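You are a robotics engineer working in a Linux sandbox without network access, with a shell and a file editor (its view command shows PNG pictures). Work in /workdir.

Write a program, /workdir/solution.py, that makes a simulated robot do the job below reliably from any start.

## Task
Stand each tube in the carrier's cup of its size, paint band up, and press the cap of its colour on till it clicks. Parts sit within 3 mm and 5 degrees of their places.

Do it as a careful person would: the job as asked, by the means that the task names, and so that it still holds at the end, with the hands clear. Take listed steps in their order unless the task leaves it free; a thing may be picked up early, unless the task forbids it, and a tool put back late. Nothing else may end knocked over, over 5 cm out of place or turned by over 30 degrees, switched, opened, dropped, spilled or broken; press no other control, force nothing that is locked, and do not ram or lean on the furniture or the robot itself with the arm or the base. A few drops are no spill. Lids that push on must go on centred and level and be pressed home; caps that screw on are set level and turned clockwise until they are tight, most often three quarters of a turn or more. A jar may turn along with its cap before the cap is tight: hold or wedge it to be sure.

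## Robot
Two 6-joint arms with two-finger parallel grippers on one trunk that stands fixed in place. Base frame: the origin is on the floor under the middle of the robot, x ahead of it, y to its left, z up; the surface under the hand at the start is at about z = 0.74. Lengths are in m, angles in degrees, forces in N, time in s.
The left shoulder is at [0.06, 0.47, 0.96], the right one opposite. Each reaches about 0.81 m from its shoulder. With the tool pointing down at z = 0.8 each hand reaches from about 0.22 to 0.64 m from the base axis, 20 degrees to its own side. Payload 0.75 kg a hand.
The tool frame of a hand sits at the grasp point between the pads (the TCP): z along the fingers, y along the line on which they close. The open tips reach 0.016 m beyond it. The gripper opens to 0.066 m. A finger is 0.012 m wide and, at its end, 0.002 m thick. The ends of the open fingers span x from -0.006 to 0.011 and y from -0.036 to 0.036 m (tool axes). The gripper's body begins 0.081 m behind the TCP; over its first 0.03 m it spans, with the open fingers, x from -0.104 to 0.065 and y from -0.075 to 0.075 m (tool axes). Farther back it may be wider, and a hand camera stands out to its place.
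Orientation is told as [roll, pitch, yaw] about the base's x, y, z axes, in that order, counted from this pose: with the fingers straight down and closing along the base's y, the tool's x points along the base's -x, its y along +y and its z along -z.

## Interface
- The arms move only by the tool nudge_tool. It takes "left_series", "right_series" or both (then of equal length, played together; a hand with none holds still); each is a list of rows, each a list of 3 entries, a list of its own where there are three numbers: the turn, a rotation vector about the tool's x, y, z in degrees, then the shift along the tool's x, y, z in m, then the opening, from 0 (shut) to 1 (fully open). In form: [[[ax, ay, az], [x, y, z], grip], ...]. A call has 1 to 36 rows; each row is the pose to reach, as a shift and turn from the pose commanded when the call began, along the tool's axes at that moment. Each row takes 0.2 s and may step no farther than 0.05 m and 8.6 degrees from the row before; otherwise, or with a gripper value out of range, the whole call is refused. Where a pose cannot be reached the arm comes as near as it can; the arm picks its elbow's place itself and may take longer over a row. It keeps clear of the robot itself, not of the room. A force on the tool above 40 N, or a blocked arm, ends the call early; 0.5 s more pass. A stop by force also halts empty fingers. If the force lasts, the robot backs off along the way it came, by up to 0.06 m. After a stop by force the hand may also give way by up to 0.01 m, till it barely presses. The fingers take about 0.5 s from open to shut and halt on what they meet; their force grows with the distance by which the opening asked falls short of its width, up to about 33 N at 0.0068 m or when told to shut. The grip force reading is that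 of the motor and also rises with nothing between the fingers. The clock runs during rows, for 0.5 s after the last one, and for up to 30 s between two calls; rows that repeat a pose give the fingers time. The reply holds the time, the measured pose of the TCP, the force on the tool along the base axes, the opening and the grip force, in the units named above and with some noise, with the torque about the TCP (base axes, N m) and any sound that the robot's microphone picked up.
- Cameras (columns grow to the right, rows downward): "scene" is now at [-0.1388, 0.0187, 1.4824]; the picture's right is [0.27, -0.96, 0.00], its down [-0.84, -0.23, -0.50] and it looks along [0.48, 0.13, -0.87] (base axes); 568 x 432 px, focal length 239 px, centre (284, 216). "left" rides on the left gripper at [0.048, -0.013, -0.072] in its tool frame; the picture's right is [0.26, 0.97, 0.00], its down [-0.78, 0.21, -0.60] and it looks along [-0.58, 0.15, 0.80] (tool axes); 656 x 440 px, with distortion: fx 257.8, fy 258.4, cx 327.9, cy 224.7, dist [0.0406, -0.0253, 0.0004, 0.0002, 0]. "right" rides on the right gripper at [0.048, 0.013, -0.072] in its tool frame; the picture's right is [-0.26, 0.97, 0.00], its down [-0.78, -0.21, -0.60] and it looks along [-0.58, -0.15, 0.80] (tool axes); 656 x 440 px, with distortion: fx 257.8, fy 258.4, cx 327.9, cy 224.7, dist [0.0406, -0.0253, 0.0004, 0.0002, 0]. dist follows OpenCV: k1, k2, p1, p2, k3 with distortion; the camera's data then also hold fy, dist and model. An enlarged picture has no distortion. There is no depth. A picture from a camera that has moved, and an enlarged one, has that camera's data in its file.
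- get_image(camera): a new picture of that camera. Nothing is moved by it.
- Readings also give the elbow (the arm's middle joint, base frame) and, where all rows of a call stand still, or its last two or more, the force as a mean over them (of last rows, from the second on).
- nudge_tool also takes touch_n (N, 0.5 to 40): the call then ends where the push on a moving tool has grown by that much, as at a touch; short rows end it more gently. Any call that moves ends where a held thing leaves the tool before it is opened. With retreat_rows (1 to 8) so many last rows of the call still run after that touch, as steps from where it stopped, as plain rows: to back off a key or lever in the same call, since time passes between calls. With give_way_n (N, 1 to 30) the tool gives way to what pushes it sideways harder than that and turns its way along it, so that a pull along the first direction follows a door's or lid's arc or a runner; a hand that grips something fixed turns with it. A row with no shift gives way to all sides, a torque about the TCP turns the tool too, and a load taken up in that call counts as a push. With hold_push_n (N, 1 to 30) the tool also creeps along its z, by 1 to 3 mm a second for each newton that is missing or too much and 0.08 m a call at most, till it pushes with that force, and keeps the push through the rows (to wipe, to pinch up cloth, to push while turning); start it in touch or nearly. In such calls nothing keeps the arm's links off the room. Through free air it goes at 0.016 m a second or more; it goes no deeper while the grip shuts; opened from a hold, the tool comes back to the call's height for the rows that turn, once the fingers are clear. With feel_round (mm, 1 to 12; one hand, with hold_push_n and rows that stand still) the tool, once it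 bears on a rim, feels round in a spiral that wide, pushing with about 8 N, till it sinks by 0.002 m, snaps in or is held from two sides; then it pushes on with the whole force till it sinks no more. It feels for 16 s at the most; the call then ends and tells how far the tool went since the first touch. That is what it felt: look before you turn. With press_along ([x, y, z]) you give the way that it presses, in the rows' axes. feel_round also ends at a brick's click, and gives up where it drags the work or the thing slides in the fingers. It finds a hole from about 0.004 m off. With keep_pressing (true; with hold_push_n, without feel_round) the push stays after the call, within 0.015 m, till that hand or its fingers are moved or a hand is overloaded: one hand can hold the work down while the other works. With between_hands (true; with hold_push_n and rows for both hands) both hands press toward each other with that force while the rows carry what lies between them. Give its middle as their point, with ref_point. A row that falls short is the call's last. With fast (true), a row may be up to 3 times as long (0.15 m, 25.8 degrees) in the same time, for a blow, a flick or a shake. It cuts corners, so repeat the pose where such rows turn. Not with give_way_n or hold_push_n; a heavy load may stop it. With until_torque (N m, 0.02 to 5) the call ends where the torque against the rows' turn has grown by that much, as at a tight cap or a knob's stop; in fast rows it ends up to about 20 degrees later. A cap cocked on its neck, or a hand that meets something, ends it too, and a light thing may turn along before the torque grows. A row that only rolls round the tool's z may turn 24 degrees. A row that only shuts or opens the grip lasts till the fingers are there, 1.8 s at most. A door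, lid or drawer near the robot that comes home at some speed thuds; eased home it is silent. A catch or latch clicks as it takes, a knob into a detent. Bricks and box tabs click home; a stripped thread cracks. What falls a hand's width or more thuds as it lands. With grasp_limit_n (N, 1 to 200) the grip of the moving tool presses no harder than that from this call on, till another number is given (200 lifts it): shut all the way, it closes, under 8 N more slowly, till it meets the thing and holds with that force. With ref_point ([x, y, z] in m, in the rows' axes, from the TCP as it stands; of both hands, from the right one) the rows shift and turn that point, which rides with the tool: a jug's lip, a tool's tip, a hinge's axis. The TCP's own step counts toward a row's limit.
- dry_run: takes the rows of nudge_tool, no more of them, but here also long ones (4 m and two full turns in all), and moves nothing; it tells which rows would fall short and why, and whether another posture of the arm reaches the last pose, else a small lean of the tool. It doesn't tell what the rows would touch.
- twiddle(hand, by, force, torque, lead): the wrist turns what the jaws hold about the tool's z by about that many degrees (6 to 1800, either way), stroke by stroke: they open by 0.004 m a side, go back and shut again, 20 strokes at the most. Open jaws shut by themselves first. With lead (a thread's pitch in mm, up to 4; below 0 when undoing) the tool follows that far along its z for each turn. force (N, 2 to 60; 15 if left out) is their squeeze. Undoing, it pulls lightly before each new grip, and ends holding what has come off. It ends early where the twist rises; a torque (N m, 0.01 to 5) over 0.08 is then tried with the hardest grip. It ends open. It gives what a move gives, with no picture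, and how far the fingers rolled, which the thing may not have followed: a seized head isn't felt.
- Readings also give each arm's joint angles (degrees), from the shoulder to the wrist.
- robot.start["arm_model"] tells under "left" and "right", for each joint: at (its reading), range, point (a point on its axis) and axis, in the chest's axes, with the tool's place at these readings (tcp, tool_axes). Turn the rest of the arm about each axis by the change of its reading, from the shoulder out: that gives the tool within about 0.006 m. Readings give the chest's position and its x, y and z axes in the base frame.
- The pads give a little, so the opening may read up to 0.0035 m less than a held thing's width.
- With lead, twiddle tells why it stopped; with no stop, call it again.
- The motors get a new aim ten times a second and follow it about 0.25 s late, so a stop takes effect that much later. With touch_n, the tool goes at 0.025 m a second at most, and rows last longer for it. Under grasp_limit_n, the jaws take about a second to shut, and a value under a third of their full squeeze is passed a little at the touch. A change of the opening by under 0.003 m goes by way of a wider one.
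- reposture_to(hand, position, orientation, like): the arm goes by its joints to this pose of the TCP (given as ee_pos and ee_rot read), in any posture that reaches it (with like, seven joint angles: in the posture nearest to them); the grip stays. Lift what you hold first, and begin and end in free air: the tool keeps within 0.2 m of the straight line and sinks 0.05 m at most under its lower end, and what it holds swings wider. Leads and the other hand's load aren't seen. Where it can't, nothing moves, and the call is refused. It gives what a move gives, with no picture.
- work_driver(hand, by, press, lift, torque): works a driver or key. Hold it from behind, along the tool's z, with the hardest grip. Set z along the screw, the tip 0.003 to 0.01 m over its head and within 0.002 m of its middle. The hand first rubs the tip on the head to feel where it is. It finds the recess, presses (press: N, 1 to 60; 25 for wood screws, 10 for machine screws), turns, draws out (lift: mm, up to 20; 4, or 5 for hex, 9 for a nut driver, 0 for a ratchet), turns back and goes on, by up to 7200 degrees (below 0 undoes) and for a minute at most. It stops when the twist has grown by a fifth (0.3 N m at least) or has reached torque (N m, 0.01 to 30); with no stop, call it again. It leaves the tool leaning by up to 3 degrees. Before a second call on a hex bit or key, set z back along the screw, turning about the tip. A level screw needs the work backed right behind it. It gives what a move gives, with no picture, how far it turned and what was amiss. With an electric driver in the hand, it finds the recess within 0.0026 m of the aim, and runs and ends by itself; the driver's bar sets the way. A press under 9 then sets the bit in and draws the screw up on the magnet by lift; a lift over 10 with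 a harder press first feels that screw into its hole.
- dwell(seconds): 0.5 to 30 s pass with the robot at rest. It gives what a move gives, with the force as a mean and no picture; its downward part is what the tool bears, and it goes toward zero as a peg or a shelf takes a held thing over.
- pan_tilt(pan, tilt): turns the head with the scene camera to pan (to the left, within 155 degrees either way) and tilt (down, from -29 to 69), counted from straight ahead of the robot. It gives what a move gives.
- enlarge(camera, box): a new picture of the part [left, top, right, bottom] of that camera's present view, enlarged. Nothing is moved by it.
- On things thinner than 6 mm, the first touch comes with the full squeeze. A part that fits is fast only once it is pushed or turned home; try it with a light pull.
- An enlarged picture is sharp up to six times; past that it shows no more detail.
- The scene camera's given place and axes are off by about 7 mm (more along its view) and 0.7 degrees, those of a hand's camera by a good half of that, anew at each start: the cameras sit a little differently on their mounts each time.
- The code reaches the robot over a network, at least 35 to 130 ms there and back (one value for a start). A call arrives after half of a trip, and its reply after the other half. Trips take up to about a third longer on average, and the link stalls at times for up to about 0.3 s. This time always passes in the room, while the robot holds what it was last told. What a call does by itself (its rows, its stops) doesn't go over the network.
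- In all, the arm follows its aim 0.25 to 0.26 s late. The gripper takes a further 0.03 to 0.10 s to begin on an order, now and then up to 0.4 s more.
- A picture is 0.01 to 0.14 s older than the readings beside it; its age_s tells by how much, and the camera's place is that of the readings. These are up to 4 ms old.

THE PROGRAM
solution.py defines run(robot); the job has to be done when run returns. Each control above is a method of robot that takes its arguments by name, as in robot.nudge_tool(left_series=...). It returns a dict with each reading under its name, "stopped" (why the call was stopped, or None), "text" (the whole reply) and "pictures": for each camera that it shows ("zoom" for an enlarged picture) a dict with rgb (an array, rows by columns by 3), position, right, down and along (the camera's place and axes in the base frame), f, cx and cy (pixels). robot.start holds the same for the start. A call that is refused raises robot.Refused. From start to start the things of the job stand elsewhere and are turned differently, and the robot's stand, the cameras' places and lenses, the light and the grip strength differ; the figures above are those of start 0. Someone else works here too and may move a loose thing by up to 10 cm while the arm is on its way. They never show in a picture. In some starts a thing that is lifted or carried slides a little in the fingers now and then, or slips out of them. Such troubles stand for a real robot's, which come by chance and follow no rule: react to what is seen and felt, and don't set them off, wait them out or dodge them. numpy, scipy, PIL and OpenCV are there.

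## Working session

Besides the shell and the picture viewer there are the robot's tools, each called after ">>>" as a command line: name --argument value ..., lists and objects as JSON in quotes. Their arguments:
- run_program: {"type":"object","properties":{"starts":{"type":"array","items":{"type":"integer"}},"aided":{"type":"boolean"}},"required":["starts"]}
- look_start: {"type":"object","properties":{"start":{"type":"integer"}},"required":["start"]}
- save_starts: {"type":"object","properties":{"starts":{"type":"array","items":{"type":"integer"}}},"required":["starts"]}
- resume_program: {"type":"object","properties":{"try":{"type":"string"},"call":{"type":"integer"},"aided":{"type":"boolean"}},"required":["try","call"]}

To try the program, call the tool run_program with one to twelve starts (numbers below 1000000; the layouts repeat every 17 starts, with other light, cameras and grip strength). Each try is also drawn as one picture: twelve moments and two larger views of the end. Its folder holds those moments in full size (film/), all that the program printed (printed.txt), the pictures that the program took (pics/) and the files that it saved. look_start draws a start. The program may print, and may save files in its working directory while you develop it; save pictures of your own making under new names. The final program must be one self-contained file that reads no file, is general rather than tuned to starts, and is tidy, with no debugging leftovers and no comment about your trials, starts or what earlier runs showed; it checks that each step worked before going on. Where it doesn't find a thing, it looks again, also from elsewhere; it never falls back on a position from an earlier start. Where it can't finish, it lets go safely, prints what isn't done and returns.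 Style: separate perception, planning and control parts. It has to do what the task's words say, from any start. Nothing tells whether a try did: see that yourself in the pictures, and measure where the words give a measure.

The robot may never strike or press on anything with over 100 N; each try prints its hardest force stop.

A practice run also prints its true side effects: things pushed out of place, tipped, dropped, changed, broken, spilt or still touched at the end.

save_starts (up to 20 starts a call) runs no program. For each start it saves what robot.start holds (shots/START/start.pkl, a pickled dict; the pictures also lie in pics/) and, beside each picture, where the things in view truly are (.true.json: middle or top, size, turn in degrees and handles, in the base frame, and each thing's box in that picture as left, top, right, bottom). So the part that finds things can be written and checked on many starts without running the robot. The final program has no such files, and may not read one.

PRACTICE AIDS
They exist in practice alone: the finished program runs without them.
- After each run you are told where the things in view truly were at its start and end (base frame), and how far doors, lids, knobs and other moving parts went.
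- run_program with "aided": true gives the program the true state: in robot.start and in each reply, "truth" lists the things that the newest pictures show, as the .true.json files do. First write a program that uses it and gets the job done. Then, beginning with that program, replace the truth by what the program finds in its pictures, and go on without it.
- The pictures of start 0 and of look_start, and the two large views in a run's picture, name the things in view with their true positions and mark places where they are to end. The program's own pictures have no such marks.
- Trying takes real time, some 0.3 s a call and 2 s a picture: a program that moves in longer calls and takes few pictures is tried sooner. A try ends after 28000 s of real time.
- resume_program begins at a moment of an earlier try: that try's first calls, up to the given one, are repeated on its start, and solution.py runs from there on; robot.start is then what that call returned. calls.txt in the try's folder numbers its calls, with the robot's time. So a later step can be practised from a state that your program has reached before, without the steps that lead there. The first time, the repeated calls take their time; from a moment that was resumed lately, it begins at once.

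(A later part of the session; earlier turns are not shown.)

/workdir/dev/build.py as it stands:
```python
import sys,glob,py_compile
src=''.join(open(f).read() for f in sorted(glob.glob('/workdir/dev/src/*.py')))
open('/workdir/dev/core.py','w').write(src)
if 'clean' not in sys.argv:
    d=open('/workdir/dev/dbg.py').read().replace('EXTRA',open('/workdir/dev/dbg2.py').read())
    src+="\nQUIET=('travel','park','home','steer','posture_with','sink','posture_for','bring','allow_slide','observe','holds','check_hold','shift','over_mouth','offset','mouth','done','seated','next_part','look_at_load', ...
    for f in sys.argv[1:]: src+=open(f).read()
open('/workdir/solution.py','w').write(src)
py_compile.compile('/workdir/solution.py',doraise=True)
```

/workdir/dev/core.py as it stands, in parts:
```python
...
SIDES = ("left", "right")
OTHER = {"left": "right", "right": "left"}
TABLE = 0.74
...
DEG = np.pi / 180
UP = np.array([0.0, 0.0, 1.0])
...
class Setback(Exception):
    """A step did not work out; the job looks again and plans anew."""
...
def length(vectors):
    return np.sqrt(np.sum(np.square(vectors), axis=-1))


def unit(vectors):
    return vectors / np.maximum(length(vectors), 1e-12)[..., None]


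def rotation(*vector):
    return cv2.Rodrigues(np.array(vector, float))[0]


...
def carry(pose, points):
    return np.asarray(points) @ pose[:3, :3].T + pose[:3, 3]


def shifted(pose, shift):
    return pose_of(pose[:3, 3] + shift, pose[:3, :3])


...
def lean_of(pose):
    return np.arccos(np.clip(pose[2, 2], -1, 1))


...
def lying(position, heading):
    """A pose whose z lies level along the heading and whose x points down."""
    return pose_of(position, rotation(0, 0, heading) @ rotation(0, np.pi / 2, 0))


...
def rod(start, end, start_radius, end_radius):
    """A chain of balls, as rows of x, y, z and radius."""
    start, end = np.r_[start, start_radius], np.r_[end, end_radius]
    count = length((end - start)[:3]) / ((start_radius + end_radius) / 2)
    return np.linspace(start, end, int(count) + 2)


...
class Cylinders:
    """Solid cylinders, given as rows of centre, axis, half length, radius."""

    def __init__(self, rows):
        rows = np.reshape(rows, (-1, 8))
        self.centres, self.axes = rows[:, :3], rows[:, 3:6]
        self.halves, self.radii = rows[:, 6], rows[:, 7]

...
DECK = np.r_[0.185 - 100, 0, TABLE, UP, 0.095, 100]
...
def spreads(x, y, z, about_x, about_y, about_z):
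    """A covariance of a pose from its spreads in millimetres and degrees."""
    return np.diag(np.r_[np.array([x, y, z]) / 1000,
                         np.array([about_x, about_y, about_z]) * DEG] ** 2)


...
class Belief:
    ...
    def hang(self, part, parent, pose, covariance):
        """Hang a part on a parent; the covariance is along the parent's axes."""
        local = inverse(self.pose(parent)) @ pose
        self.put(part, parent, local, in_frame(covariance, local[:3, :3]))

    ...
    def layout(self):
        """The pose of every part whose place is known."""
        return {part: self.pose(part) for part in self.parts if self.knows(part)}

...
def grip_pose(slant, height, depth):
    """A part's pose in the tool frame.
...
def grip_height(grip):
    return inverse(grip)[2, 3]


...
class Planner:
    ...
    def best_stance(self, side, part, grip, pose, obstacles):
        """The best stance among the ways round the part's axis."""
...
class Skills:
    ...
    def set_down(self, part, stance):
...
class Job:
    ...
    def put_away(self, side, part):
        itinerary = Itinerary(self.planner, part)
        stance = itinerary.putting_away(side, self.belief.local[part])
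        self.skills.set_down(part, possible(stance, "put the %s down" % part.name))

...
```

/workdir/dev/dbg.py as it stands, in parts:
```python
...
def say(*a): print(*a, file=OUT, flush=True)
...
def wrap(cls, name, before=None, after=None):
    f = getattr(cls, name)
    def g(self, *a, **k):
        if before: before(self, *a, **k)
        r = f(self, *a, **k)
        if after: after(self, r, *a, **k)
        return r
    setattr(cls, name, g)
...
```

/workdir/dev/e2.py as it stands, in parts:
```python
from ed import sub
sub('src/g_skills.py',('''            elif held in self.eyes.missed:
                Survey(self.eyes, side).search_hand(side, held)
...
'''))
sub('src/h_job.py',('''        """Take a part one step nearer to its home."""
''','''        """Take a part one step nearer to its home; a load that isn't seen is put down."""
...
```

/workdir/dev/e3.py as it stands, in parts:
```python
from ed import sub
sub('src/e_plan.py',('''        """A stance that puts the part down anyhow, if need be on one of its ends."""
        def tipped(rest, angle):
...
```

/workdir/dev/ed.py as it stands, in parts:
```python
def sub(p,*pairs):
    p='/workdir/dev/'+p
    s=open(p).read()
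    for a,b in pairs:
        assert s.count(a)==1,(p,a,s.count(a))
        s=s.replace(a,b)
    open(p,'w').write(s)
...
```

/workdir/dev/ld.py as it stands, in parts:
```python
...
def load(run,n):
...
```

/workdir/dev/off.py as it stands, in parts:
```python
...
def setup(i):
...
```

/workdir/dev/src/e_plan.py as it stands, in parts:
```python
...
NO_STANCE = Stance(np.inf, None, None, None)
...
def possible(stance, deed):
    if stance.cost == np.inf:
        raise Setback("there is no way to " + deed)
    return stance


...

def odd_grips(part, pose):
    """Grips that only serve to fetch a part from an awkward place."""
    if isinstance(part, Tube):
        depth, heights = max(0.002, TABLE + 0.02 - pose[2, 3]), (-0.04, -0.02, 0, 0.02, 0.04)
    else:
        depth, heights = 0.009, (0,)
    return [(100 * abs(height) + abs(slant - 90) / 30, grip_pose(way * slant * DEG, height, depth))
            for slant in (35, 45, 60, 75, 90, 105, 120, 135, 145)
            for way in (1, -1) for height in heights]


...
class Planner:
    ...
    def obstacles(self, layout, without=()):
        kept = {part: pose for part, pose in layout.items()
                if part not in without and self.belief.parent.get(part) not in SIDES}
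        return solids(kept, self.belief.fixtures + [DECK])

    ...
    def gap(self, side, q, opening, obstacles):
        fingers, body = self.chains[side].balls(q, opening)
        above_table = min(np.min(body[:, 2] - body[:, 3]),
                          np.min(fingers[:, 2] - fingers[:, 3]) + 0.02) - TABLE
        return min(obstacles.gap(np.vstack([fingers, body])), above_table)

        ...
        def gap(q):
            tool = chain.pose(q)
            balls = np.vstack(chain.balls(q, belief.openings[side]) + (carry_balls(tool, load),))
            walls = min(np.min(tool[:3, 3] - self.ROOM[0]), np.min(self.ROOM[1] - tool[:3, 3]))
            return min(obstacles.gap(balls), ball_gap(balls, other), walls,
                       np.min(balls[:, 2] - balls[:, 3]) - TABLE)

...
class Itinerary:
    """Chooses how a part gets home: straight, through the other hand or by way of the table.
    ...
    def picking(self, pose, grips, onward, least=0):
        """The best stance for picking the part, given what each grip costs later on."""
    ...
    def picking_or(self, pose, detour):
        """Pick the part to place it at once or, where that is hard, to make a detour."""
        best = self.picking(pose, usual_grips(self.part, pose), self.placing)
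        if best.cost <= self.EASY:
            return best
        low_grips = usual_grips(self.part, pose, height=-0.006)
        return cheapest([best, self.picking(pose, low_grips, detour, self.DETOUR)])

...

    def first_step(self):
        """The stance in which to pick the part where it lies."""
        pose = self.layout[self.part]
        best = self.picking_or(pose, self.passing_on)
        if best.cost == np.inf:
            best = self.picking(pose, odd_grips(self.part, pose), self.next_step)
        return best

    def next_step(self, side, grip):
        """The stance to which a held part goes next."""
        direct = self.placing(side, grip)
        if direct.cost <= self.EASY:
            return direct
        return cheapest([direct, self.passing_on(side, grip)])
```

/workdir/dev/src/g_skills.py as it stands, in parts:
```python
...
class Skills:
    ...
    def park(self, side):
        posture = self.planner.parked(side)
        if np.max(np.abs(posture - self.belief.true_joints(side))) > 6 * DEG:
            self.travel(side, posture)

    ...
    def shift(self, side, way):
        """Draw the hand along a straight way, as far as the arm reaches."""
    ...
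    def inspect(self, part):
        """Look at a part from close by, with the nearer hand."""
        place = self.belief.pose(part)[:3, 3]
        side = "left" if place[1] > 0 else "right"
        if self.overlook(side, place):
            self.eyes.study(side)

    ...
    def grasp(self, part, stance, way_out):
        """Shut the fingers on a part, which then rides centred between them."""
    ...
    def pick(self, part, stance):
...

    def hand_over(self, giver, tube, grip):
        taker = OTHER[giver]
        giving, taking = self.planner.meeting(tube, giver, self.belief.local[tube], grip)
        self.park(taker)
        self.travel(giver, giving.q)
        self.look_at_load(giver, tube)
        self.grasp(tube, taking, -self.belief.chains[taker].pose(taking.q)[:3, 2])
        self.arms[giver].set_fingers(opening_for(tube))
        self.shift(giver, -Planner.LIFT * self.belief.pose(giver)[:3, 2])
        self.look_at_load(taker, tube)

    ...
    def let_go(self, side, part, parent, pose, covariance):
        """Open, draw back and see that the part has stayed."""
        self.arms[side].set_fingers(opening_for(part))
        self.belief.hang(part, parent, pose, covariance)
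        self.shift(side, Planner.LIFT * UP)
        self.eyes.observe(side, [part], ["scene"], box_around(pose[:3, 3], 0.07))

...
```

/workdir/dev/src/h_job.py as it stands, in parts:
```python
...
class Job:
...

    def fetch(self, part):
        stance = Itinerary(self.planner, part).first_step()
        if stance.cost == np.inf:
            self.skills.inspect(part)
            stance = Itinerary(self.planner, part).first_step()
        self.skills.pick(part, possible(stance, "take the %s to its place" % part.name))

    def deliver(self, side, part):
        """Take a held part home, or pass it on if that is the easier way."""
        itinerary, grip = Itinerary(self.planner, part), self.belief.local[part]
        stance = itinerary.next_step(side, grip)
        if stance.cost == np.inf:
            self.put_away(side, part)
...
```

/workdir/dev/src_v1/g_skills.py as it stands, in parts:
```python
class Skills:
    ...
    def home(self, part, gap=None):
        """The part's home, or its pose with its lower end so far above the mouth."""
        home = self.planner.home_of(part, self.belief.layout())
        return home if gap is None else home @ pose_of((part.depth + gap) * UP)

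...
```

View /workdir/dev/m.png

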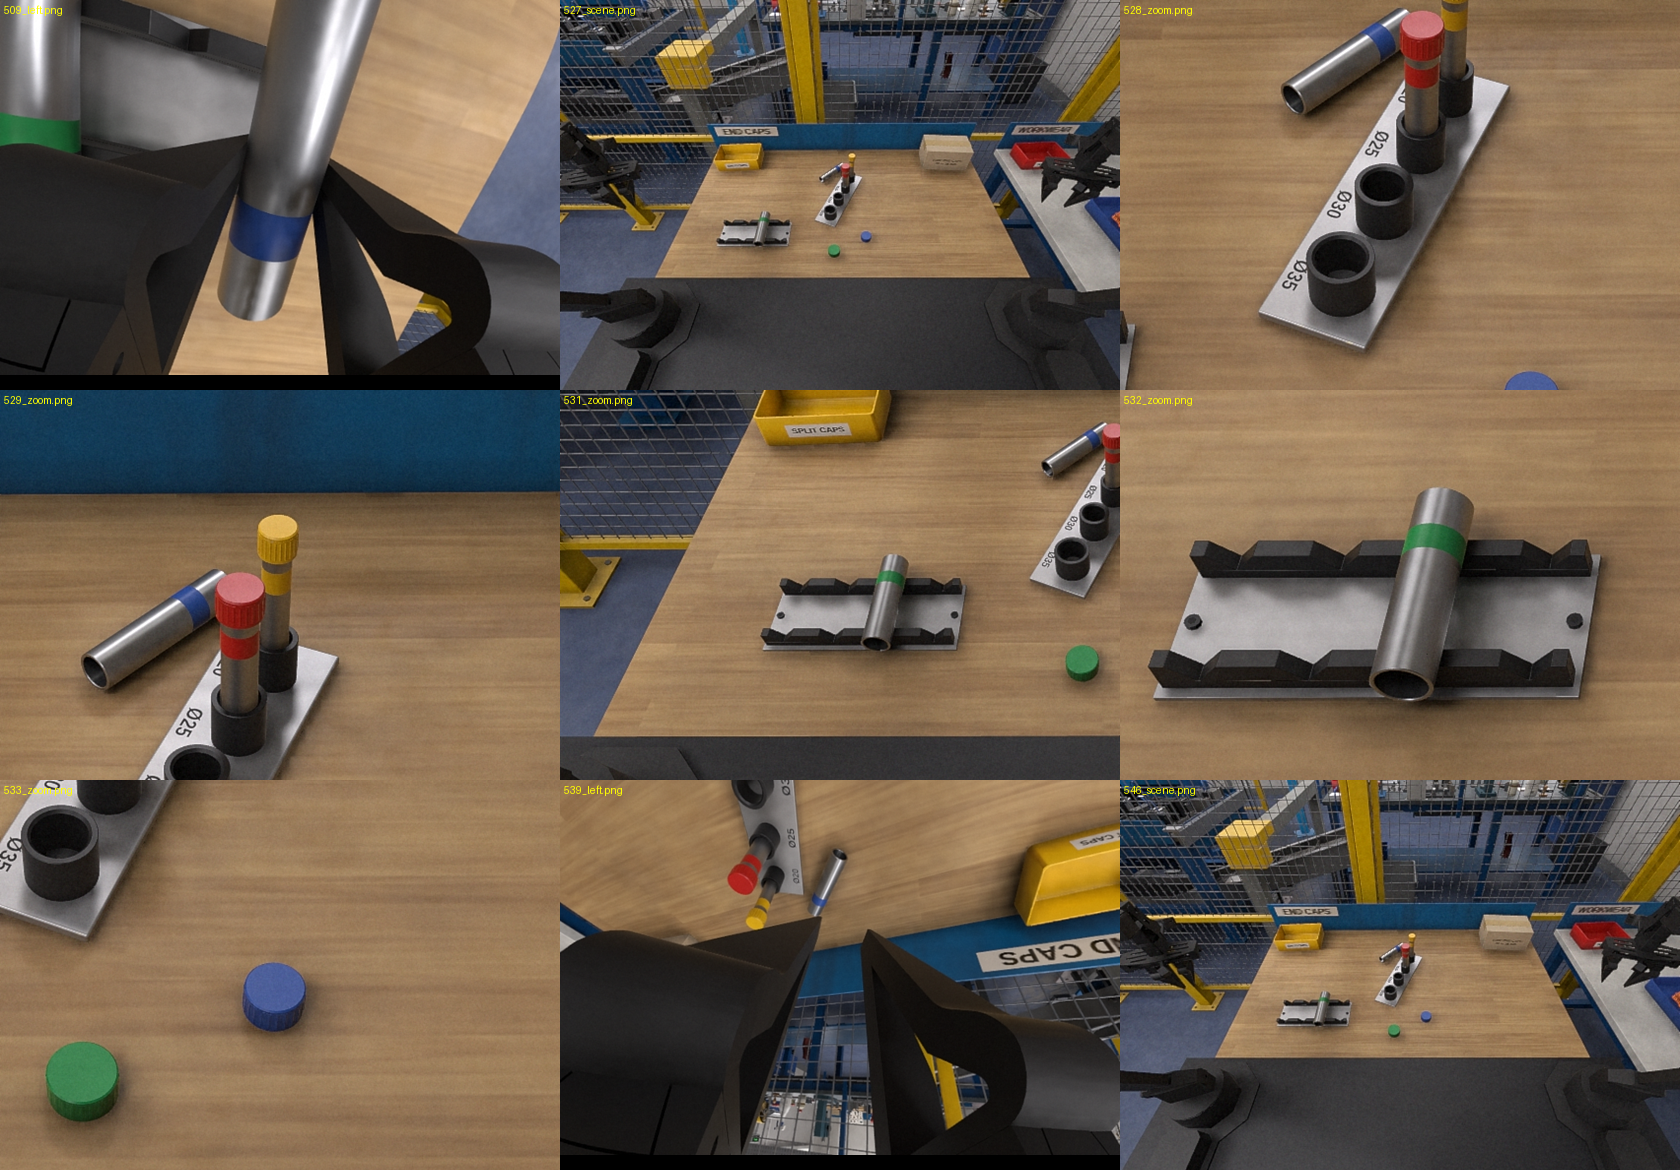

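```bash
cd /workdir/dev; export OMP_NUM_THREADS=1 OPENBLAS_NUM_THREADS=1; cat > t52.py <<'EOF'
"""held tubes with far grips in the dumps; landing places of dropped tubes"""
import pickle,glob,re
from core import *
np.set_printoptions(precision=3, suppress=True, linewidth=200)
land=[]
for run in sorted(glob.glob('/workdir/runs/0[2-4]*')):
    fs=sorted(glob.glob(run+'/st/*.pkl')); prev=None
    for f in fs:
        S=pickle.load(open(f,'rb'))
        for n,p in S['parent'].items():
            if isinstance(n,str) and 'tube' in n:
                if p in SIDES and abs(grip_height(S['local'][n]))>0.028 and prev and prev['parent'].get(n,0) is None:
                    print(run[-13:],f[-8:-4],n,p,'h %.3f'%grip_height(S['local'][n]),'tilt',S['truth'].get(n,{}).get('tilt'))
                if p is None and prev and (n not in prev['parent'] or prev['parent'][n] in SIDES) and S['n']>112:
                    P=S['local'][n]; land.append((run[-13:],f[-8:-4],n,P))
        prev=S
for r,k,n,P in land: print(r,k,n,P[:3,3],'head %.0f lean %.0f'%(np.arctan2(P[1,2],P[0,2])/DEG,lean_of(P)/DEG))
pickle.dump(land,open('land.pkl','wb'))
EOF
python3 t52.py
```

```text
/036_start106 0524 blue tube left h 0.044 tilt 110
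/036_start116 0586 blue tube right h 0.045 tilt 112
/043_start170 0476 red tube left h 0.045 tilt 90
/043_start171 0595 red tube left h 0.044 tilt 90
/043_start172 0491 green tube left h 0.044 tilt 90
/044_start171 0518 red tube left h 0.044 tilt 90
/044_start173 0135 yellow tube left h -0.041 tilt 90
/044_start173 0596 blue tube left h 0.043 tilt 90
/044_start174 0117 green tube left h -0.041 tilt 90
/044_start174 0576 red tube left h 0.028 tilt 90
/044_start175 0507 red tube left h 0.042 tilt 90
s/024_start35 0289 blue tube [0.56  0.116 0.773] head 94 lean 116
s/024_start35 1018 green tube [ 0.422 -0.149  0.755] head -41 lean 90
s/024_start36 0152 yellow tube [0.349 0.344 0.764] head -180 lean 90
s/024_start36 0499 red tube [0.355 0.033 0.752] head 28 lean 90
s/024_start36 0706 blue tube [0.721 0.299 0.751] head -31 lean 90
s/024_start36 0796 green tube [0.208 0.05  0.756] head -114 lean 90
s/024_start37 0158 yellow tube [0.725 0.108 0.749] head -35 lean 90
s/024_start37 0389 blue tube [0.383 0.407 0.769] head -1 lean 89
s/024_start37 1410 green tube [0.534 0.142 0.806] head 169 lean 0
s/026_start40 0356 blue tube [0.712 0.054 0.755] head -142 lean 90
s/027_start46 0113 yellow tube [0.337 0.392 0.767] head 180 lean 90
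s/027_start46 0113 red tube [0.337 0.264 0.77 ] head -0 lean 90
s/027_start46 0113 blue tube [0.337 0.457 0.774] head -0 lean 90
s/027_start46 0113 green tube [0.337 0.328 0.777] head -0 lean 90
s/027_start47 0162 green tube [0.594 0.339 0.77 ] head 9 lean 99
s/027_start53 0451 blue tube [0.557 0.225 0.749] head -21 lean 90
s/028_start45 0738 green tube [ 0.328 -0.454  0.751] head 123 lean 90
s/028_start56 0113 yellow tube [0.341 0.394 0.767] head 180 lean 90
s/028_start56 0113 red tube [0.341 0.265 0.77 ] head -0 lean 90
s/028_start56 0113 blue tube [0.341 0.458 0.774] head -0 lean 90
s/028_start56 0113 green tube [0.341 0.329 0.777] head -0 lean 90
s/028_start57 0117 yellow tube [0.396 0.344 0.766] head 180 lean 90
s/028_start57 0117 red tube [0.395 0.215 0.77 ] head -0 lean 90
s/028_start57 0117 blue tube [0.396 0.409 0.773] head -1 lean 90
s/028_start57 0117 green tube [0.395 0.279 0.777] head -0 lean 90
s/029_start70 0113 yellow tube [0.344 0.339 0.765] head 180 lean 90
s/029_start70 0113 red tube [0.343 0.21  0.769] head -0 lean 90
s/029_start70 0113 blue tube [0.344 0.404 0.771] head -0 lean 90
s/029_start70 0113 green tube [0.343 0.275 0.775] head -0 lean 90
s/032_start89 0197 green tube [0.596 0.047 0.752] head 17 lean 90
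/036_start102 0261 blue tube [0.548 0.205 0.751] head -38 lean 90
/036_start102 0567 yellow tube [0.522 0.239 0.746] head -147 lean 91
/036_start103 0148 green tube [0.485 0.334 0.774] head 0 lean 90
/036_start103 0337 blue tube [0.511 0.212 0.746] head 31 lean 89
/036_start103 0670 yellow tube [0.625 0.166 0.747] head -119 lean 90
/036_start105 0205 yellow tube [0.489 0.321 0.75 ] head -147 lean 90
/036_start105 0278 yellow tube [0.446 0.301 0.752] head 2 lean 96
/036_start105 0335 yellow tube [0.487 0.343 0.767] head -156 lean 77
/036_start105 0374 blue tube [0.403 0.395 0.754] head 77 lean 91
/036_start105 0445 green tube [0.806 0.304 0.756] head -40 lean 90
/036_start105 0683 red tube [0.625 0.12  0.807] head 139 lean 0
/036_start106 0163 green tube [0.723 0.443 0.752] head -17 lean 90
/036_start106 0462 blue tube [0.201 0.399 0.771] head -87 lean 95
/036_start106 0737 red tube [0.486 0.165 0.767] head 2 lean 100
/036_start106 0775 red tube [ 0.336 -0.001  0.756] head -45 lean 90
/036_start106 0973 yellow tube [ 0.607 -0.121  0.746] head -154 lean 90
/036_start113 0152 yellow tube [ 0.768 -0.072  0.748] head -137 lean 90
/036_start113 0228 blue tube [0.629 0.31  0.751] head 59 lean 90
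/036_start113 0377 blue tube [0.644 0.569 0.812] head 61 lean 1
/036_start113 0474 blue tube [ 0.481 -0.596  0.755] head 87 lean 90
/036_start113 0580 green tube [0.592 0.283 0.755] head -15 lean 90
/036_start116 0160 yellow tube [0.492 0.051 0.742] head -167 lean 88
/036_start116 0212 yellow tube [0.482 0.051 0.751] head -167 lean 86
/036_start116 0564 blue tube [ 0.481 -0.09   0.78 ] head -133 lean 111
/039_start119 0115 yellow tube [0.343 0.393 0.766] head 180 lean 90
/039_start119 0115 red tube [0.343 0.264 0.77 ] head -0 lean 90
/039_start119 0115 blue tube [0.344 0.458 0.773] head -2 lean 89
/039_start119 0115 green tube [0.343 0.329 0.777] head -0 lean 90
/039_start123 0185 green tube [0.32  0.081 0.751] head 139 lean 91
/039_start123 0629 red tube [ 0.556 -0.179  0.811] head -88 lean 0
/041_start127 0497 blue tube [0.639 0.21  0.807] head -143 lean 0
/041_start127 0656 blue tube [0.637 0.497 0.752] head -9 lean 90
/041_start157 0346 blue tube [0.356 0.004 0.806] head 140 lean 0
/043_start170 0251 blue tube [0.574 0.295 0.753] head -90 lean 90
/043_start171 0431 blue tube [0.338 0.242 0.754] head -90 lean 90
/043_start172 0333 blue tube [0.52  0.299 0.755] head -90 lean 90
/044_start171 0360 blue tube [0.338 0.241 0.754] head -45 lean 89
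/044_start173 0424 red tube [0.399 0.059 0.754] head 45 lean 90
/044_start174 0403 blue tube [ 0.338 -0.001  0.755] head 135 lean 90
/044_start175 0167 green tube [0.499 0.16  0.753] head -155 lean 91
/044_start175 0347 blue tube [0.521 0.298 0.756] head -90 lean 90
```

```bash
cd /workdir/dev; export OMP_NUM_THREADS=1 OPENBLAS_NUM_THREADS=1; cat > t53.py <<'EOF'
"""farthest graspable distance from the shoulder, by the tube's angle to the radial line"""
from off import *
b,pl=setup(8); tube=pl.tubes['blue']; sh=b.chains['left'].shoulder
obst=Cylinders([DECK])
def grips(hs,sl): return [grip_pose(w*s*DEG,h,0.005) for s in sl for w in (1,-1) for h in hs]
sets={'A':grips((-0.04,0.04),(35,45,60,75,90,105,120,135,145)),'B':grips((-0.055,0.055),(35,45,60,75,90,105,120,135,145)),'C':grips((-0.055,0.055),(30,40,50,70,90,110,130,140,150))}
for ang in (0,15,30,45,60,75,90):
    row=[]
    for k,G in sets.items():
        lo,hi=0.55,0.9
        for _ in range(6):
            mid=(lo+hi)/2; bearing=-30*DEG
            pose=lying((sh[0]+mid*np.cos(bearing),sh[1]+mid*np.sin(bearing),0.755),bearing+ang*DEG)
            ok=any(pl.best_stance('left',tube,g,pose,obst).cost<np.inf for g in G)
            lo,hi=(mid,hi) if ok else (lo,mid)
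        row.append('%s %.3f'%(k,lo))
    print(ang,row,flush=True)
L=pickle.load(open('land.pkl','rb'))
for r,k,n,P in L:
    d=[(length((P[:3,3]-b.chains[s].shoulder)[:2]),s) for s in SIDES]; dist,s=min(d); rad=unit((P[:3,3]-b.chains[s].shoulder)*(1,1,0))
    if dist>0.66: print(r,k,n,'%.3f'%dist,'%.0f'%(np.arccos(abs(rad@P[:3,2]))/DEG))
EOF
python3 t53.py
```

```text
0 ['A 0.763', 'B 0.780', 'C 0.780']
15 ['A 0.763', 'B 0.780', 'C 0.780']
30 ['A 0.758', 'B 0.774', 'C 0.774']
45 ['A 0.741', 'B 0.752', 'C 0.752']
60 ['A 0.720', 'B 0.725', 'C 0.725']
75 ['A 0.698', 'B 0.703', 'C 0.698']
90 ['A 0.687', 'B 0.687', 'C 0.687']
s/024_start36 0706 blue tube 0.682 17
s/024_start37 0158 yellow tube 0.757 7
s/026_start40 0356 blue tube 0.773 71
s/032_start89 0197 green tube 0.682 55
/036_start105 0445 green tube 0.764 27
/036_start105 0683 red tube 0.664 90
/036_start106 0163 green tube 0.663 15
/036_start113 0152 yellow tube 0.813 14
```

```bash
cd /workdir/dev; export OMP_NUM_THREADS=1 OPENBLAS_NUM_THREADS=1; rm -rf src_v9; cp -r src src_v9; cat > e4.py <<'EOF'
from ed import sub
sub('src/e_plan.py',('''def odd_grips(part, pose):
    """Grips that only serve to fetch a part from an awkward place."""
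    if isinstance(part, Tube):
        depth, heights = max(0.002, TABLE + 0.02 - pose[2, 3]), (-0.04, -0.02, 0, 0.02, 0.04)
''','''def odd_grips(part, pose, heights=(-0.04, -0.02, 0, 0.02, 0.04)):
    """Grips that only serve to fetch a part from an awkward place."""
    if isinstance(part, Tube):
        depth = max(0.002, TABLE + 0.02 - pose[2, 3])
'''),('''    def next_step(self, side, grip):
''','''    def pulling(self):
        """A stance at a lying tube's end, and a way along its axis to where it can be picked."""
        tube, pose = self.part, self.layout[self.part]
        ends = (1, -1) if isinstance(tube, Tube) and abs(pose[2, 2]) < 0.15 else ()
        for distance, end in itertools.product((0.07, 0.11, 0.15), ends):
            tip = carry(pose, end * tube.half * UP)
            way = end * distance * pose[:3, 2] * (1, 1, 0)
            goal = shifted(pose, way)
            if self.obstacles.gap(rod(tip + way / 3, tip + way, tube.radius, tube.radius)) > 0.02:
                stance = self.picking(pose, odd_grips(tube, pose, [end * (tube.half - 0.01)]),
                                      functools.partial(self.stance_at, goal))
                if stance.cost < np.inf and self.picking_or(goal, self.passing_on).cost < np.inf:
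                    return stance, way
        return NO_STANCE, None

    def next_step(self, side, grip):
'''))
sub('src/e_plan.py',("functools.partial(self.stance_at, goal))","lambda side, grip: self.stance(side, grip, goal))"))
sub('src/g_skills.py',('''    def hand_over(self, giver, tube, grip):
''','''    def pull(self, tube, stance, way):
        """Take a lying tube by its end and draw it along the table."""
        self.park(OTHER[stance.side])
        self.grasp(tube, stance, UP)
        rest = shifted(self.belief.pose(tube), way)
        self.shift(stance.side, way + 0.003 * UP)
        self.let_go(stance.side, tube, None, rest, spreads(5, 5, 2, 0.5, 0.5, 3))

    def hand_over(self, giver, tube, grip):
'''))
sub('src/h_job.py',('''    def fetch(self, part):
        stance = Itinerary(self.planner, part).first_step()
        if stance.cost == np.inf:
            self.skills.inspect(part)
            stance = Itinerary(self.planner, part).first_step()
        self.skills.pick(part, possible(stance, "take the %s to its place" % part.name))
''','''    def fetch(self, part):
        """Pick a part; where that seems impossible, look closer or pull it nearer."""
        stance = Itinerary(self.planner, part).first_step()
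        if stance.cost == np.inf:
            self.skills.inspect(part)
            stance = Itinerary(self.planner, part).first_step()
        if stance.cost < np.inf:
            self.skills.pick(part, stance)
        else:
            stance, way = Itinerary(self.planner, part).pulling()
            self.skills.pull(part, possible(stance, "take the %s to its place" % part.name), way)
'''))
EOF
python3 e4.py; python3 build.py; cat > t54.py <<'EOF'
from off import *
b,pl=setup(8); C=spreads(1,1,1,1,1,1)
for c in ('yellow','red'):
    b.hang(pl.tubes[c],pl.carrier,pl.tubes[c].home(b.layout()),C); b.hang(pl.caps[c],pl.tubes[c],pl.caps[c].home(b.layout()),C)
tube=pl.tubes['blue']
for p,heading in (((0.706,0.04),-45),((0.706,0.04),135),((0.71,0.036),-45),((0.7,0.046),135),((0.806,0.304),-40),((0.806,0.304),140)):
    b.hang(tube,None,lying(p+(0.755,),heading*DEG),C); t=time.time()
    it=Itinerary(pl,tube); c=it.first_step().cost; t1=time.time(); st,way=it.pulling()
    print(p,heading,c,'%.1fs'%(t1-t),st.cost,way,None if st.q is None else st.q/DEG,'%.1fs'%(time.time()-t1))
EOF
python3 t54.py
```

```text
(0.706, 0.04) -45 inf 0.1s inf None None 0.2s
(0.706, 0.04) 135 inf 0.1s 15.450463066536932 [-0.05  0.05  0.  ] [ 34.67  67.56  47.45 -20.99  18.07  -1.49] 0.1s
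(0.71, 0.036) -45 inf 0.1s inf None None 0.0s
(0.7, 0.046) 135 inf 0.1s 11.472718528983515 [-0.05  0.05  0.  ] [ 29.6   67.24  46.27  26.52  24.88 -35.38] 0.1s
(0.806, 0.304) -40 25.250533226674108 1.7s 13.884643995431997 [-0.11  0.1  -0.  ] [  7.8   66.25  50.22  32.44  18.71 -67.22] 0.3s
(0.806, 0.304) 140 18.812063623558913 0.1s 13.868880626236033 [-0.05  0.04  0.  ] [  7.8   66.25  50.22  32.44  18.71 -67.22] 0.1s
```

```bash
cd /workdir/dev; export OMP_NUM_THREADS=1 OPENBLAS_NUM_THREADS=1; cat > e5.py <<'EOF'
from ed import sub
sub('src/e_plan.py',('''    def first_step(self):
        """The stance in which to pick the part where it lies."""
        pose = self.layout[self.part]
        best''','''    def first_step(self, way=(0, 0, 0)):
        """The stance in which to pick the part where it lies, or so far from there."""
        pose = shifted(self.layout[self.part], way)
        best'''),('''            goal = shifted(pose, way)
            if self.obstacles.gap(rod(tip + way / 3, tip + way, tube.radius, tube.radius)) > 0.02:
                stance = self.picking(pose, odd_grips(tube, pose, [end * (tube.half - 0.01)]),
                                      lambda side, grip: self.stance(side, grip, goal))
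                if stance.cost < np.inf and self.picking_or(goal, self.passing_on).cost < np.inf:
                    return stance, way
''','''            goal = shifted(pose, way)
            if self.obstacles.gap(rod(tip + way / 3, tip + way, tube.radius, tube.radius)) > 0.02:
                stance = self.picking(pose, odd_grips(tube, pose, [end * (tube.half - 0.01)]),
                                      lambda side, grip: self.stance(side, grip, goal))
                if stance.cost < np.inf and self.first_step(way).cost < np.inf:
                    return stance, way
'''),('itertools.product((0.07, 0.11, 0.15), ends)','itertools.product((0.12, 0.08, 0.05), ends)'))
EOF
python3 e5.py; python3 build.py; python3 t54.py
```

```text
(0.706, 0.04) -45 inf 0.0s 15.716529693418439 [-0.08  0.08 -0.  ] [ 34.67  67.56  47.45 -20.99  18.07  -1.49] 8.1s
(0.706, 0.04) 135 inf 0.1s 15.716529693418439 [-0.08  0.08  0.  ] [ 34.67  67.56  47.45 -20.99  18.07  -1.49] 0.2s
(0.71, 0.036) -45 inf 0.1s inf None None 0.0s
(0.7, 0.046) 135 inf 0.0s 11.69079801964692 [-0.08  0.08  0.  ] [ 29.6   67.24  46.27  26.52  24.88 -35.38] 0.2s
(0.806, 0.304) -40 25.250533226674108 1.7s 13.84951771855808 [-0.09  0.08 -0.  ] [  7.8   66.25  50.22  32.44  18.71 -67.22] 7.4s
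(0.806, 0.304) 140 18.812063623558913 0.1s 13.849517718558076 [-0.09  0.08  0.  ] [  7.8   66.25  50.22  32.44  18.71 -67.22] 0.1s
```

```bash
cd /workdir/dev; export OMP_NUM_THREADS=1 OPENBLAS_NUM_THREADS=1; cat > far.py <<'EOF'

# practice only: push tubes out to the limit of reach before they are fetched
FAR = dict(done=[])
def _fresh(self, r, robot): FAR.update(done=[])
wrap(Job, '__init__', after=_fresh)
def _far(self, part):
    if not isinstance(part, Tube) or part.name in FAR['done'] or len(FAR['done']) >= 2: return
    FAR['done'].append(part.name); b = self.belief; sh = b.chains['left'].shoulder
    self.fetch(part); side = b.parent[part]; it = Itinerary(self.planner, part); opts = []
    for bearing in np.arange(-40, 0, 5) * DEG:
        for skew in (0, 20 * DEG, -20 * DEG):
            rad = np.array([np.cos(bearing), np.sin(bearing), 0]); ax = rotation(0, 0, skew) @ rad
            end = np.r_[(sh + (0.773 - 0.004 * abs(skew) / (20 * DEG)) * rad)[:2], TABLE + 0.017]
            for d in (0.16, 0.2):
                room = it.obstacles.gap(rod(end - (d + 0.07) * ax, end + 0.07 * ax, 0.02, 0.02))
                for flip in (0, np.pi):
                    rest = lying(end - d * ax, bearing + skew + flip); st = it.stance(side, b.local[part], rest)
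                    if room > 0.04 and st.cost < 8: opts.append((st.cost + (abs(skew) == 0) * (len(FAR['done']) == 2) * 5 + bearing, st, d * ax, 1 if flip else -1))
    for c, st, way, e in sorted(opts, key=lambda o: o[0]):
        pose = b.chains[side].pose(st.q) @ st.grip
        if it.picking(pose, odd_grips(part, pose, [e * 0.055]), lambda s, g: it.stance(s, g, shifted(pose, way))).cost < np.inf: break
    else: say('   ## no far place'); return self.put_away(side, part)
    self.skills.set_down(part, st); it = Itinerary(self.planner, part); pose = b.pose(part)
    st = it.picking(pose, odd_grips(part, pose, [e * 0.055]), lambda s, g: it.stance(s, g, shifted(pose, way)))
    self.skills.pull(part, possible(st, 'push'), way)
    say('   ## FAR', part.name, b.pose(part)[:3, 3] * 1000, length((b.pose(part)[:3, 3] - sh)[:2]))
    raise Setback('practice: pushed far')
wrap(Job, 'advance', before=_far)
EOF
python3 build.py far.py
```

```text
(no output)
```

>>> run_program --starts '[178,188,193]' --aided true

```text
start 178: the program ran to its end; ended at 853 s after 976 calls; force stops 0; side effects: none; picture: runs/046_start178/film.png
truly, at the start (base frame, m): tube carrier middle [0.566, 0.005, 0.763], turned 157.0 degrees; yellow banded tube middle [0.39, 0.342, 0.766], turned -90.0 degrees; red banded tube middle [0.39, 0.214, 0.77], turned -90.0 degrees; blue banded tube middle [0.39, 0.406, 0.773], turned -90.0 degrees; green banded tube middle [0.39, 0.278, 0.777], turned -90.0 degrees; end cap middle [0.494, -0.139, 0.75], turned -143.0 degrees; end cap middle [0.271, -0.12, 0.75], turned -142.0 degrees; end cap middle [0.371, -0.087, 0.75], turned 62.0 degrees; end cap middle [0.313, 0.025, 0.75], turned 60.0 degrees
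truly, at the end (base frame, m): tube carrier middle [0.567, 0.005, 0.763], turned 157.0 degrees; yellow banded tube middle [0.661, -0.042, 0.813], turned 115.0 degrees; red banded tube middle [0.601, -0.017, 0.813], turned -48.0 degrees; blue banded tube middle [0.536, 0.011, 0.813], turned -165.0 degrees; green banded tube middle [0.468, 0.041, 0.813], turned -135.0 degrees; end cap middle [0.661, -0.042, 0.871], turned 142.0 degrees; end cap middle [0.601, -0.017, 0.871], turned 116.0 degrees; end cap middle [0.536, 0.011, 0.871], turned -146.0 degrees; end cap middle [0.468, 0.041, 0.871], turned -14.0 degrees
Setback: practice: pushed far
Setback: the yellow tube isn't seen where it was
Setback: the left arm was stopped: stopped in row 1 (left hand): the held thing left the tool; the commanded pose is now the measured one
Setback: practice: pushed far
Setback: the red cap isn't seen where it was
All tubes stand and all caps clicked.

start 188: the program ran to its end; ended at 888 s after 926 calls; force stops 0; side effects: none; picture: runs/046_start188/film.png
truly, at the start (base frame, m): tube carrier middle [0.524, 0.045, 0.763], turned 9.0 degrees; yellow banded tube middle [0.49, 0.392, 0.766], turned -90.0 degrees; red banded tube middle [0.49, 0.264, 0.77], turned -90.0 degrees; blue banded tube middle [0.49, 0.456, 0.773], turned -90.0 degrees; green banded tube middle [0.49, 0.328, 0.777], turned -90.0 degrees; end cap middle [0.513, -0.096, 0.75], turned -36.0 degrees; end cap middle [0.433, -0.069, 0.75], turned -14.0 degrees; end cap middle [0.423, -0.214, 0.75], turned 63.0 degrees; end cap middle [0.39, -0.149, 0.75], turned -85.0 degrees
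truly, at the end (base frame, m): tube carrier middle [0.536, 0.043, 0.763], turned 7.0 degrees; yellow banded tube middle [0.431, 0.035, 0.813], turned 36.0 degrees; red banded tube middle [0.496, 0.044, 0.813], turned -135.0 degrees; blue banded tube middle [0.565, 0.053, 0.813], turned -135.0 degrees; green banded tube middle [0.639, 0.063, 0.813], turned 165.0 degrees; end cap middle [0.431, 0.035, 0.871], turned 0.0 degrees; end cap middle [0.496, 0.044, 0.871], turned 57.0 degrees; end cap middle [0.565, 0.053, 0.871], turned 72.0 degrees; end cap middle [0.639, 0.063, 0.871], turned -67.0 degrees
Setback: practice: pushed far
Setback: the green tube isn't seen where it was
Setback: the blue tube isn't seen where it was
Setback: the red cap isn't seen where it was
All tubes stand and all caps clicked.

start 193: the program ran to its end; ended at 762 s after 874 calls; force stops 0; side effects: none; picture: runs/046_start193/film.png
truly, at the start (base frame, m): tube carrier middle [0.414, 0.067, 0.763], turned -35.0 degrees; yellow banded tube middle [0.39, 0.342, 0.766], turned -90.0 degrees; red banded tube middle [0.39, 0.214, 0.77], turned -90.0 degrees; blue banded tube middle [0.39, 0.406, 0.773], turned -90.0 degrees; green banded tube middle [0.39, 0.278, 0.777], turned -90.0 degrees; end cap middle [0.271, -0.179, 0.75], turned 100.0 degrees; end cap middle [0.346, -0.147, 0.75], turned -27.0 degrees; end cap middle [0.428, -0.382, 0.75], turned 158.0 degrees; end cap middle [0.329, -0.306, 0.75], turned -39.0 degrees
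truly, at the end (base frame, m): tube carrier middle [0.414, 0.068, 0.763], turned -35.0 degrees; yellow banded tube middle [0.331, 0.133, 0.813], turned 25.0 degrees; red banded tube middle [0.385, 0.095, 0.813], turned -106.0 degrees; blue banded tube middle [0.442, 0.055, 0.813], turned 158.0 degrees; green banded tube middle [0.503, 0.011, 0.813], turned 167.0 degrees; end cap middle [0.331, 0.133, 0.871], turned -46.0 degrees; end cap middle [0.385, 0.095, 0.871], turned -163.0 degrees; end cap middle [0.442, 0.055, 0.871], turned 52.0 degrees; end cap middle [0.503, 0.011, 0.871], turned -4.0 degrees
Setback: practice: pushed far
Setback: practice: pushed far
All tubes stand and all caps clicked.
```

```bash
cd /workdir/dev; for k in 178 188 193; do echo == $k; grep -n -E "##|search_hand|note |put_away|set_down|let_go|pull|inspect|hand_over|pick " ../runs/046_start$k/out.txt | cut -c1-170 | head -48; done
```

```text
== 178
81:105 [115s cpu 23] pick yellow tube 
90:131 [143s cpu 25] set_down yellow tube 
94:154 [175s cpu 25] let_go left yellow tube   
99:160 [181s cpu 26] pull yellow tube  
107:182 [202s cpu 26] let_go left yellow tube   
111:   ## FAR yellow tube [710.61 105.78 754.  ] 0.7457064179508284
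112:188 [207s cpu 27] note yellow tube practice: pushed far
128:203 [228s cpu 36] pick yellow tube 
138:222 [252s cpu 36] note yellow tube the yellow tube isn't seen where it was
141:   ## STOP 223 nudge_tool stopped in row 1 (left hand): the held thing left the tool; the commanded pose is now the measured one
142:223 [253s cpu 36] note  the left arm was stopped: stopped in row 1 (left hand): the held thing left the tool; the commanded pose is now the measured one
159:242 [277s cpu 47] pick yellow tube 
170:264 [303s cpu 48] hand_over left yellow tube 
222:335 [391s cpu 51] let_go right yellow tube carrier  
226:341 [396s cpu 52] pick yellow cap 
282:   ## heard 412 snap
283:413 [463s cpu 54] let_go right yellow cap yellow tube  
287:419 [468s cpu 54] pick red tube 
296:445 [488s cpu 56] set_down red tube 
301:460 [506s cpu 56] let_go left red tube   
305:466 [511s cpu 57] pull red tube  
313:488 [529s cpu 57] let_go left red tube   
319:   ## FAR red tube [724.69 111.22 750.5 ] 0.7554290469798699
320:494 [533s cpu 58] note red tube practice: pushed far
336:510 [548s cpu 62] pick red tube 
390:567 [600s cpu 65] let_go left red tube carrier  
395:573 [605s cpu 66] pick red cap 
397:   ## MOVED 585 blue cap [0.371, -0.087, 0.75] -> [0.339, -0.12, 0.751] 63.0 0
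398:   ## MOVED 586 blue cap [0.339, -0.12, 0.751] -> [0.311, -0.147, 0.75] 61.0 0
407:595 [622s cpu 67] note red cap the red cap isn't seen where it was
428:612 [638s cpu 72] pick red cap 
480:   ## heard 671 snap
481:672 [704s cpu 74] let_go right red cap red tube  
486:678 [708s cpu 74] pick blue tube 
540:742 [766s cpu 77] let_go left blue tube carrier  
545:748 [770s cpu 78] pick blue cap 
597:   ## heard 819 snap
598:820 [833s cpu 80] let_go right blue cap blue tube  
603:826 [837s cpu 80] pick green tube 
656:889 [888s cpu 82] let_go left green tube carrier  
660:895 [893s cpu 83] pick green cap 
711:   ## heard 957 snap
712:958 [945s cpu 85] let_go left green cap green tube  
== 188
88:95 [112s cpu 24] pick green tube 
97:117 [139s cpu 25] set_down green tube 
101:134 [163s cpu 25] let_go left green tube   
104:140 [168s cpu 26] pull green tube  
112:164 [195s cpu 26] let_go left green tube   
114:   ## FAR green tube [758.7  141.33 758.67] 0.7721050697904025
115:170 [200s cpu 26] note green tube practice: pushed far
131:184 [220s cpu 33] inspect green tube
135:190 [230s cpu 34] pull green tube  
143:207 [249s cpu 34] let_go left green tube   
150:213 [255s cpu 34] note green tube the green tube isn't seen where it was
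170:226 [274s cpu 43] pick green tube 
222:286 [342s cpu 45] let_go left green tube carrier  
227:292 [348s cpu 46] pick green cap 
282:   ## heard 353 snap
283:354 [415s cpu 48] let_go left green cap green tube  
287:360 [421s cpu 48] pick blue tube 
296:383 [439s cpu 50] set_down blue tube 
300:400 [459s cpu 50] let_go left blue tube   
303:406 [464s cpu 50] pull blue tube  
311:   ## MOVED 434 green tube [0.627, 0.067, 0.813] -> [0.64, 0.061, 0.814] 165.0 3
312:   ## MOVED 434 green cap [0.627, 0.067, 0.871] -> [0.643, 0.06, 0.871] -68.0 3
313:434 [488s cpu 51] let_go left blue tube   
317:440 [495s cpu 51] note blue tube the blue tube isn't seen where it was
335:454 [510s cpu 56] pick blue tube 
390:517 [577s cpu 59] let_go left blue tube carrier  
395:523 [581s cpu 60] pick blue cap 
451:   ## heard 590 snap
452:591 [654s cpu 62] let_go right blue cap blue tube  
457:597 [659s cpu 62] pick red tube 
510:658 [720s cpu 65] let_go left red tube carrier  
514:664 [725s cpu 65] pick red cap 
516:   ## MOVED 674 red cap [0.427, -0.069, 0.751] -> [0.349, -0.066, 0.75] -9.0 0
521:676 [734s cpu 66] note red cap the red cap isn't seen where it was
538:690 [746s cpu 70] pick red cap 
598:   ## heard 759 snap
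599:760 [819s cpu 73] let_go left red cap red tube  
604:766 [824s cpu 73] pick yellow tube 
655:838 [887s cpu 75] let_go left yellow tube carrier  
659:844 [891s cpu 75] pick yellow cap 
711:   ## heard 907 snap
712:908 [944s cpu 77] let_go right yellow cap yellow tube  
== 193
92:106 [116s cpu 27] pick blue tube 
102:127 [143s cpu 28] set_down blue tube 
106:143 [165s cpu 29] let_go left blue tube   
109:149 [170s cpu 29] pull blue tube  
117:177 [197s cpu 30] let_go left blue tube   
123:   ## FAR blue tube [675.83  49.27 753.2 ] 0.745832856893014
124:183 [202s cpu 30] note blue tube practice: pushed far
140:195 [221s cpu 40] pick blue tube 
196:259 [298s cpu 43] let_go left blue tube carrier  
201:265 [303s cpu 44] pick blue cap 
252:   ## heard 335 snap
253:336 [373s cpu 46] let_go right blue cap blue tube  
257:342 [378s cpu 46] pick red tube 
266:363 [397s cpu 48] set_down red tube 
270:377 [413s cpu 48] let_go left red tube   
273:383 [417s cpu 48] pull red tube  
281:411 [438s cpu 49] let_go left red tube   
287:   ## FAR red tube [670.51  45.47 749.8 ] 0.743602748708623
288:417 [443s cpu 49] note red tube practice: pushed far
304:429 [454s cpu 54] pick red tube 
357:495 [518s cpu 56] let_go left red tube carrier  
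362:501 [523s cpu 57] pick red cap 
415:   ## heard 566 snap
416:567 [585s cpu 59] let_go right red cap red tube  
421:573 [589s cpu 59] pick green tube 
471:637 [651s cpu 62] let_go left green tube carrier  
476:643 [657s cpu 63] pick green cap 
533:   ## heard 709 snap
534:710 [726s cpu 65] let_go right green cap green tube  
539:716 [730s cpu 66] pick yellow tube 
593:778 [789s cpu 68] let_go left yellow tube carrier  
598:784 [793s cpu 69] pick yellow cap 
649:   ## heard 855 snap
650:856 [857s cpu 71] let_go right yellow cap yellow tube  
```

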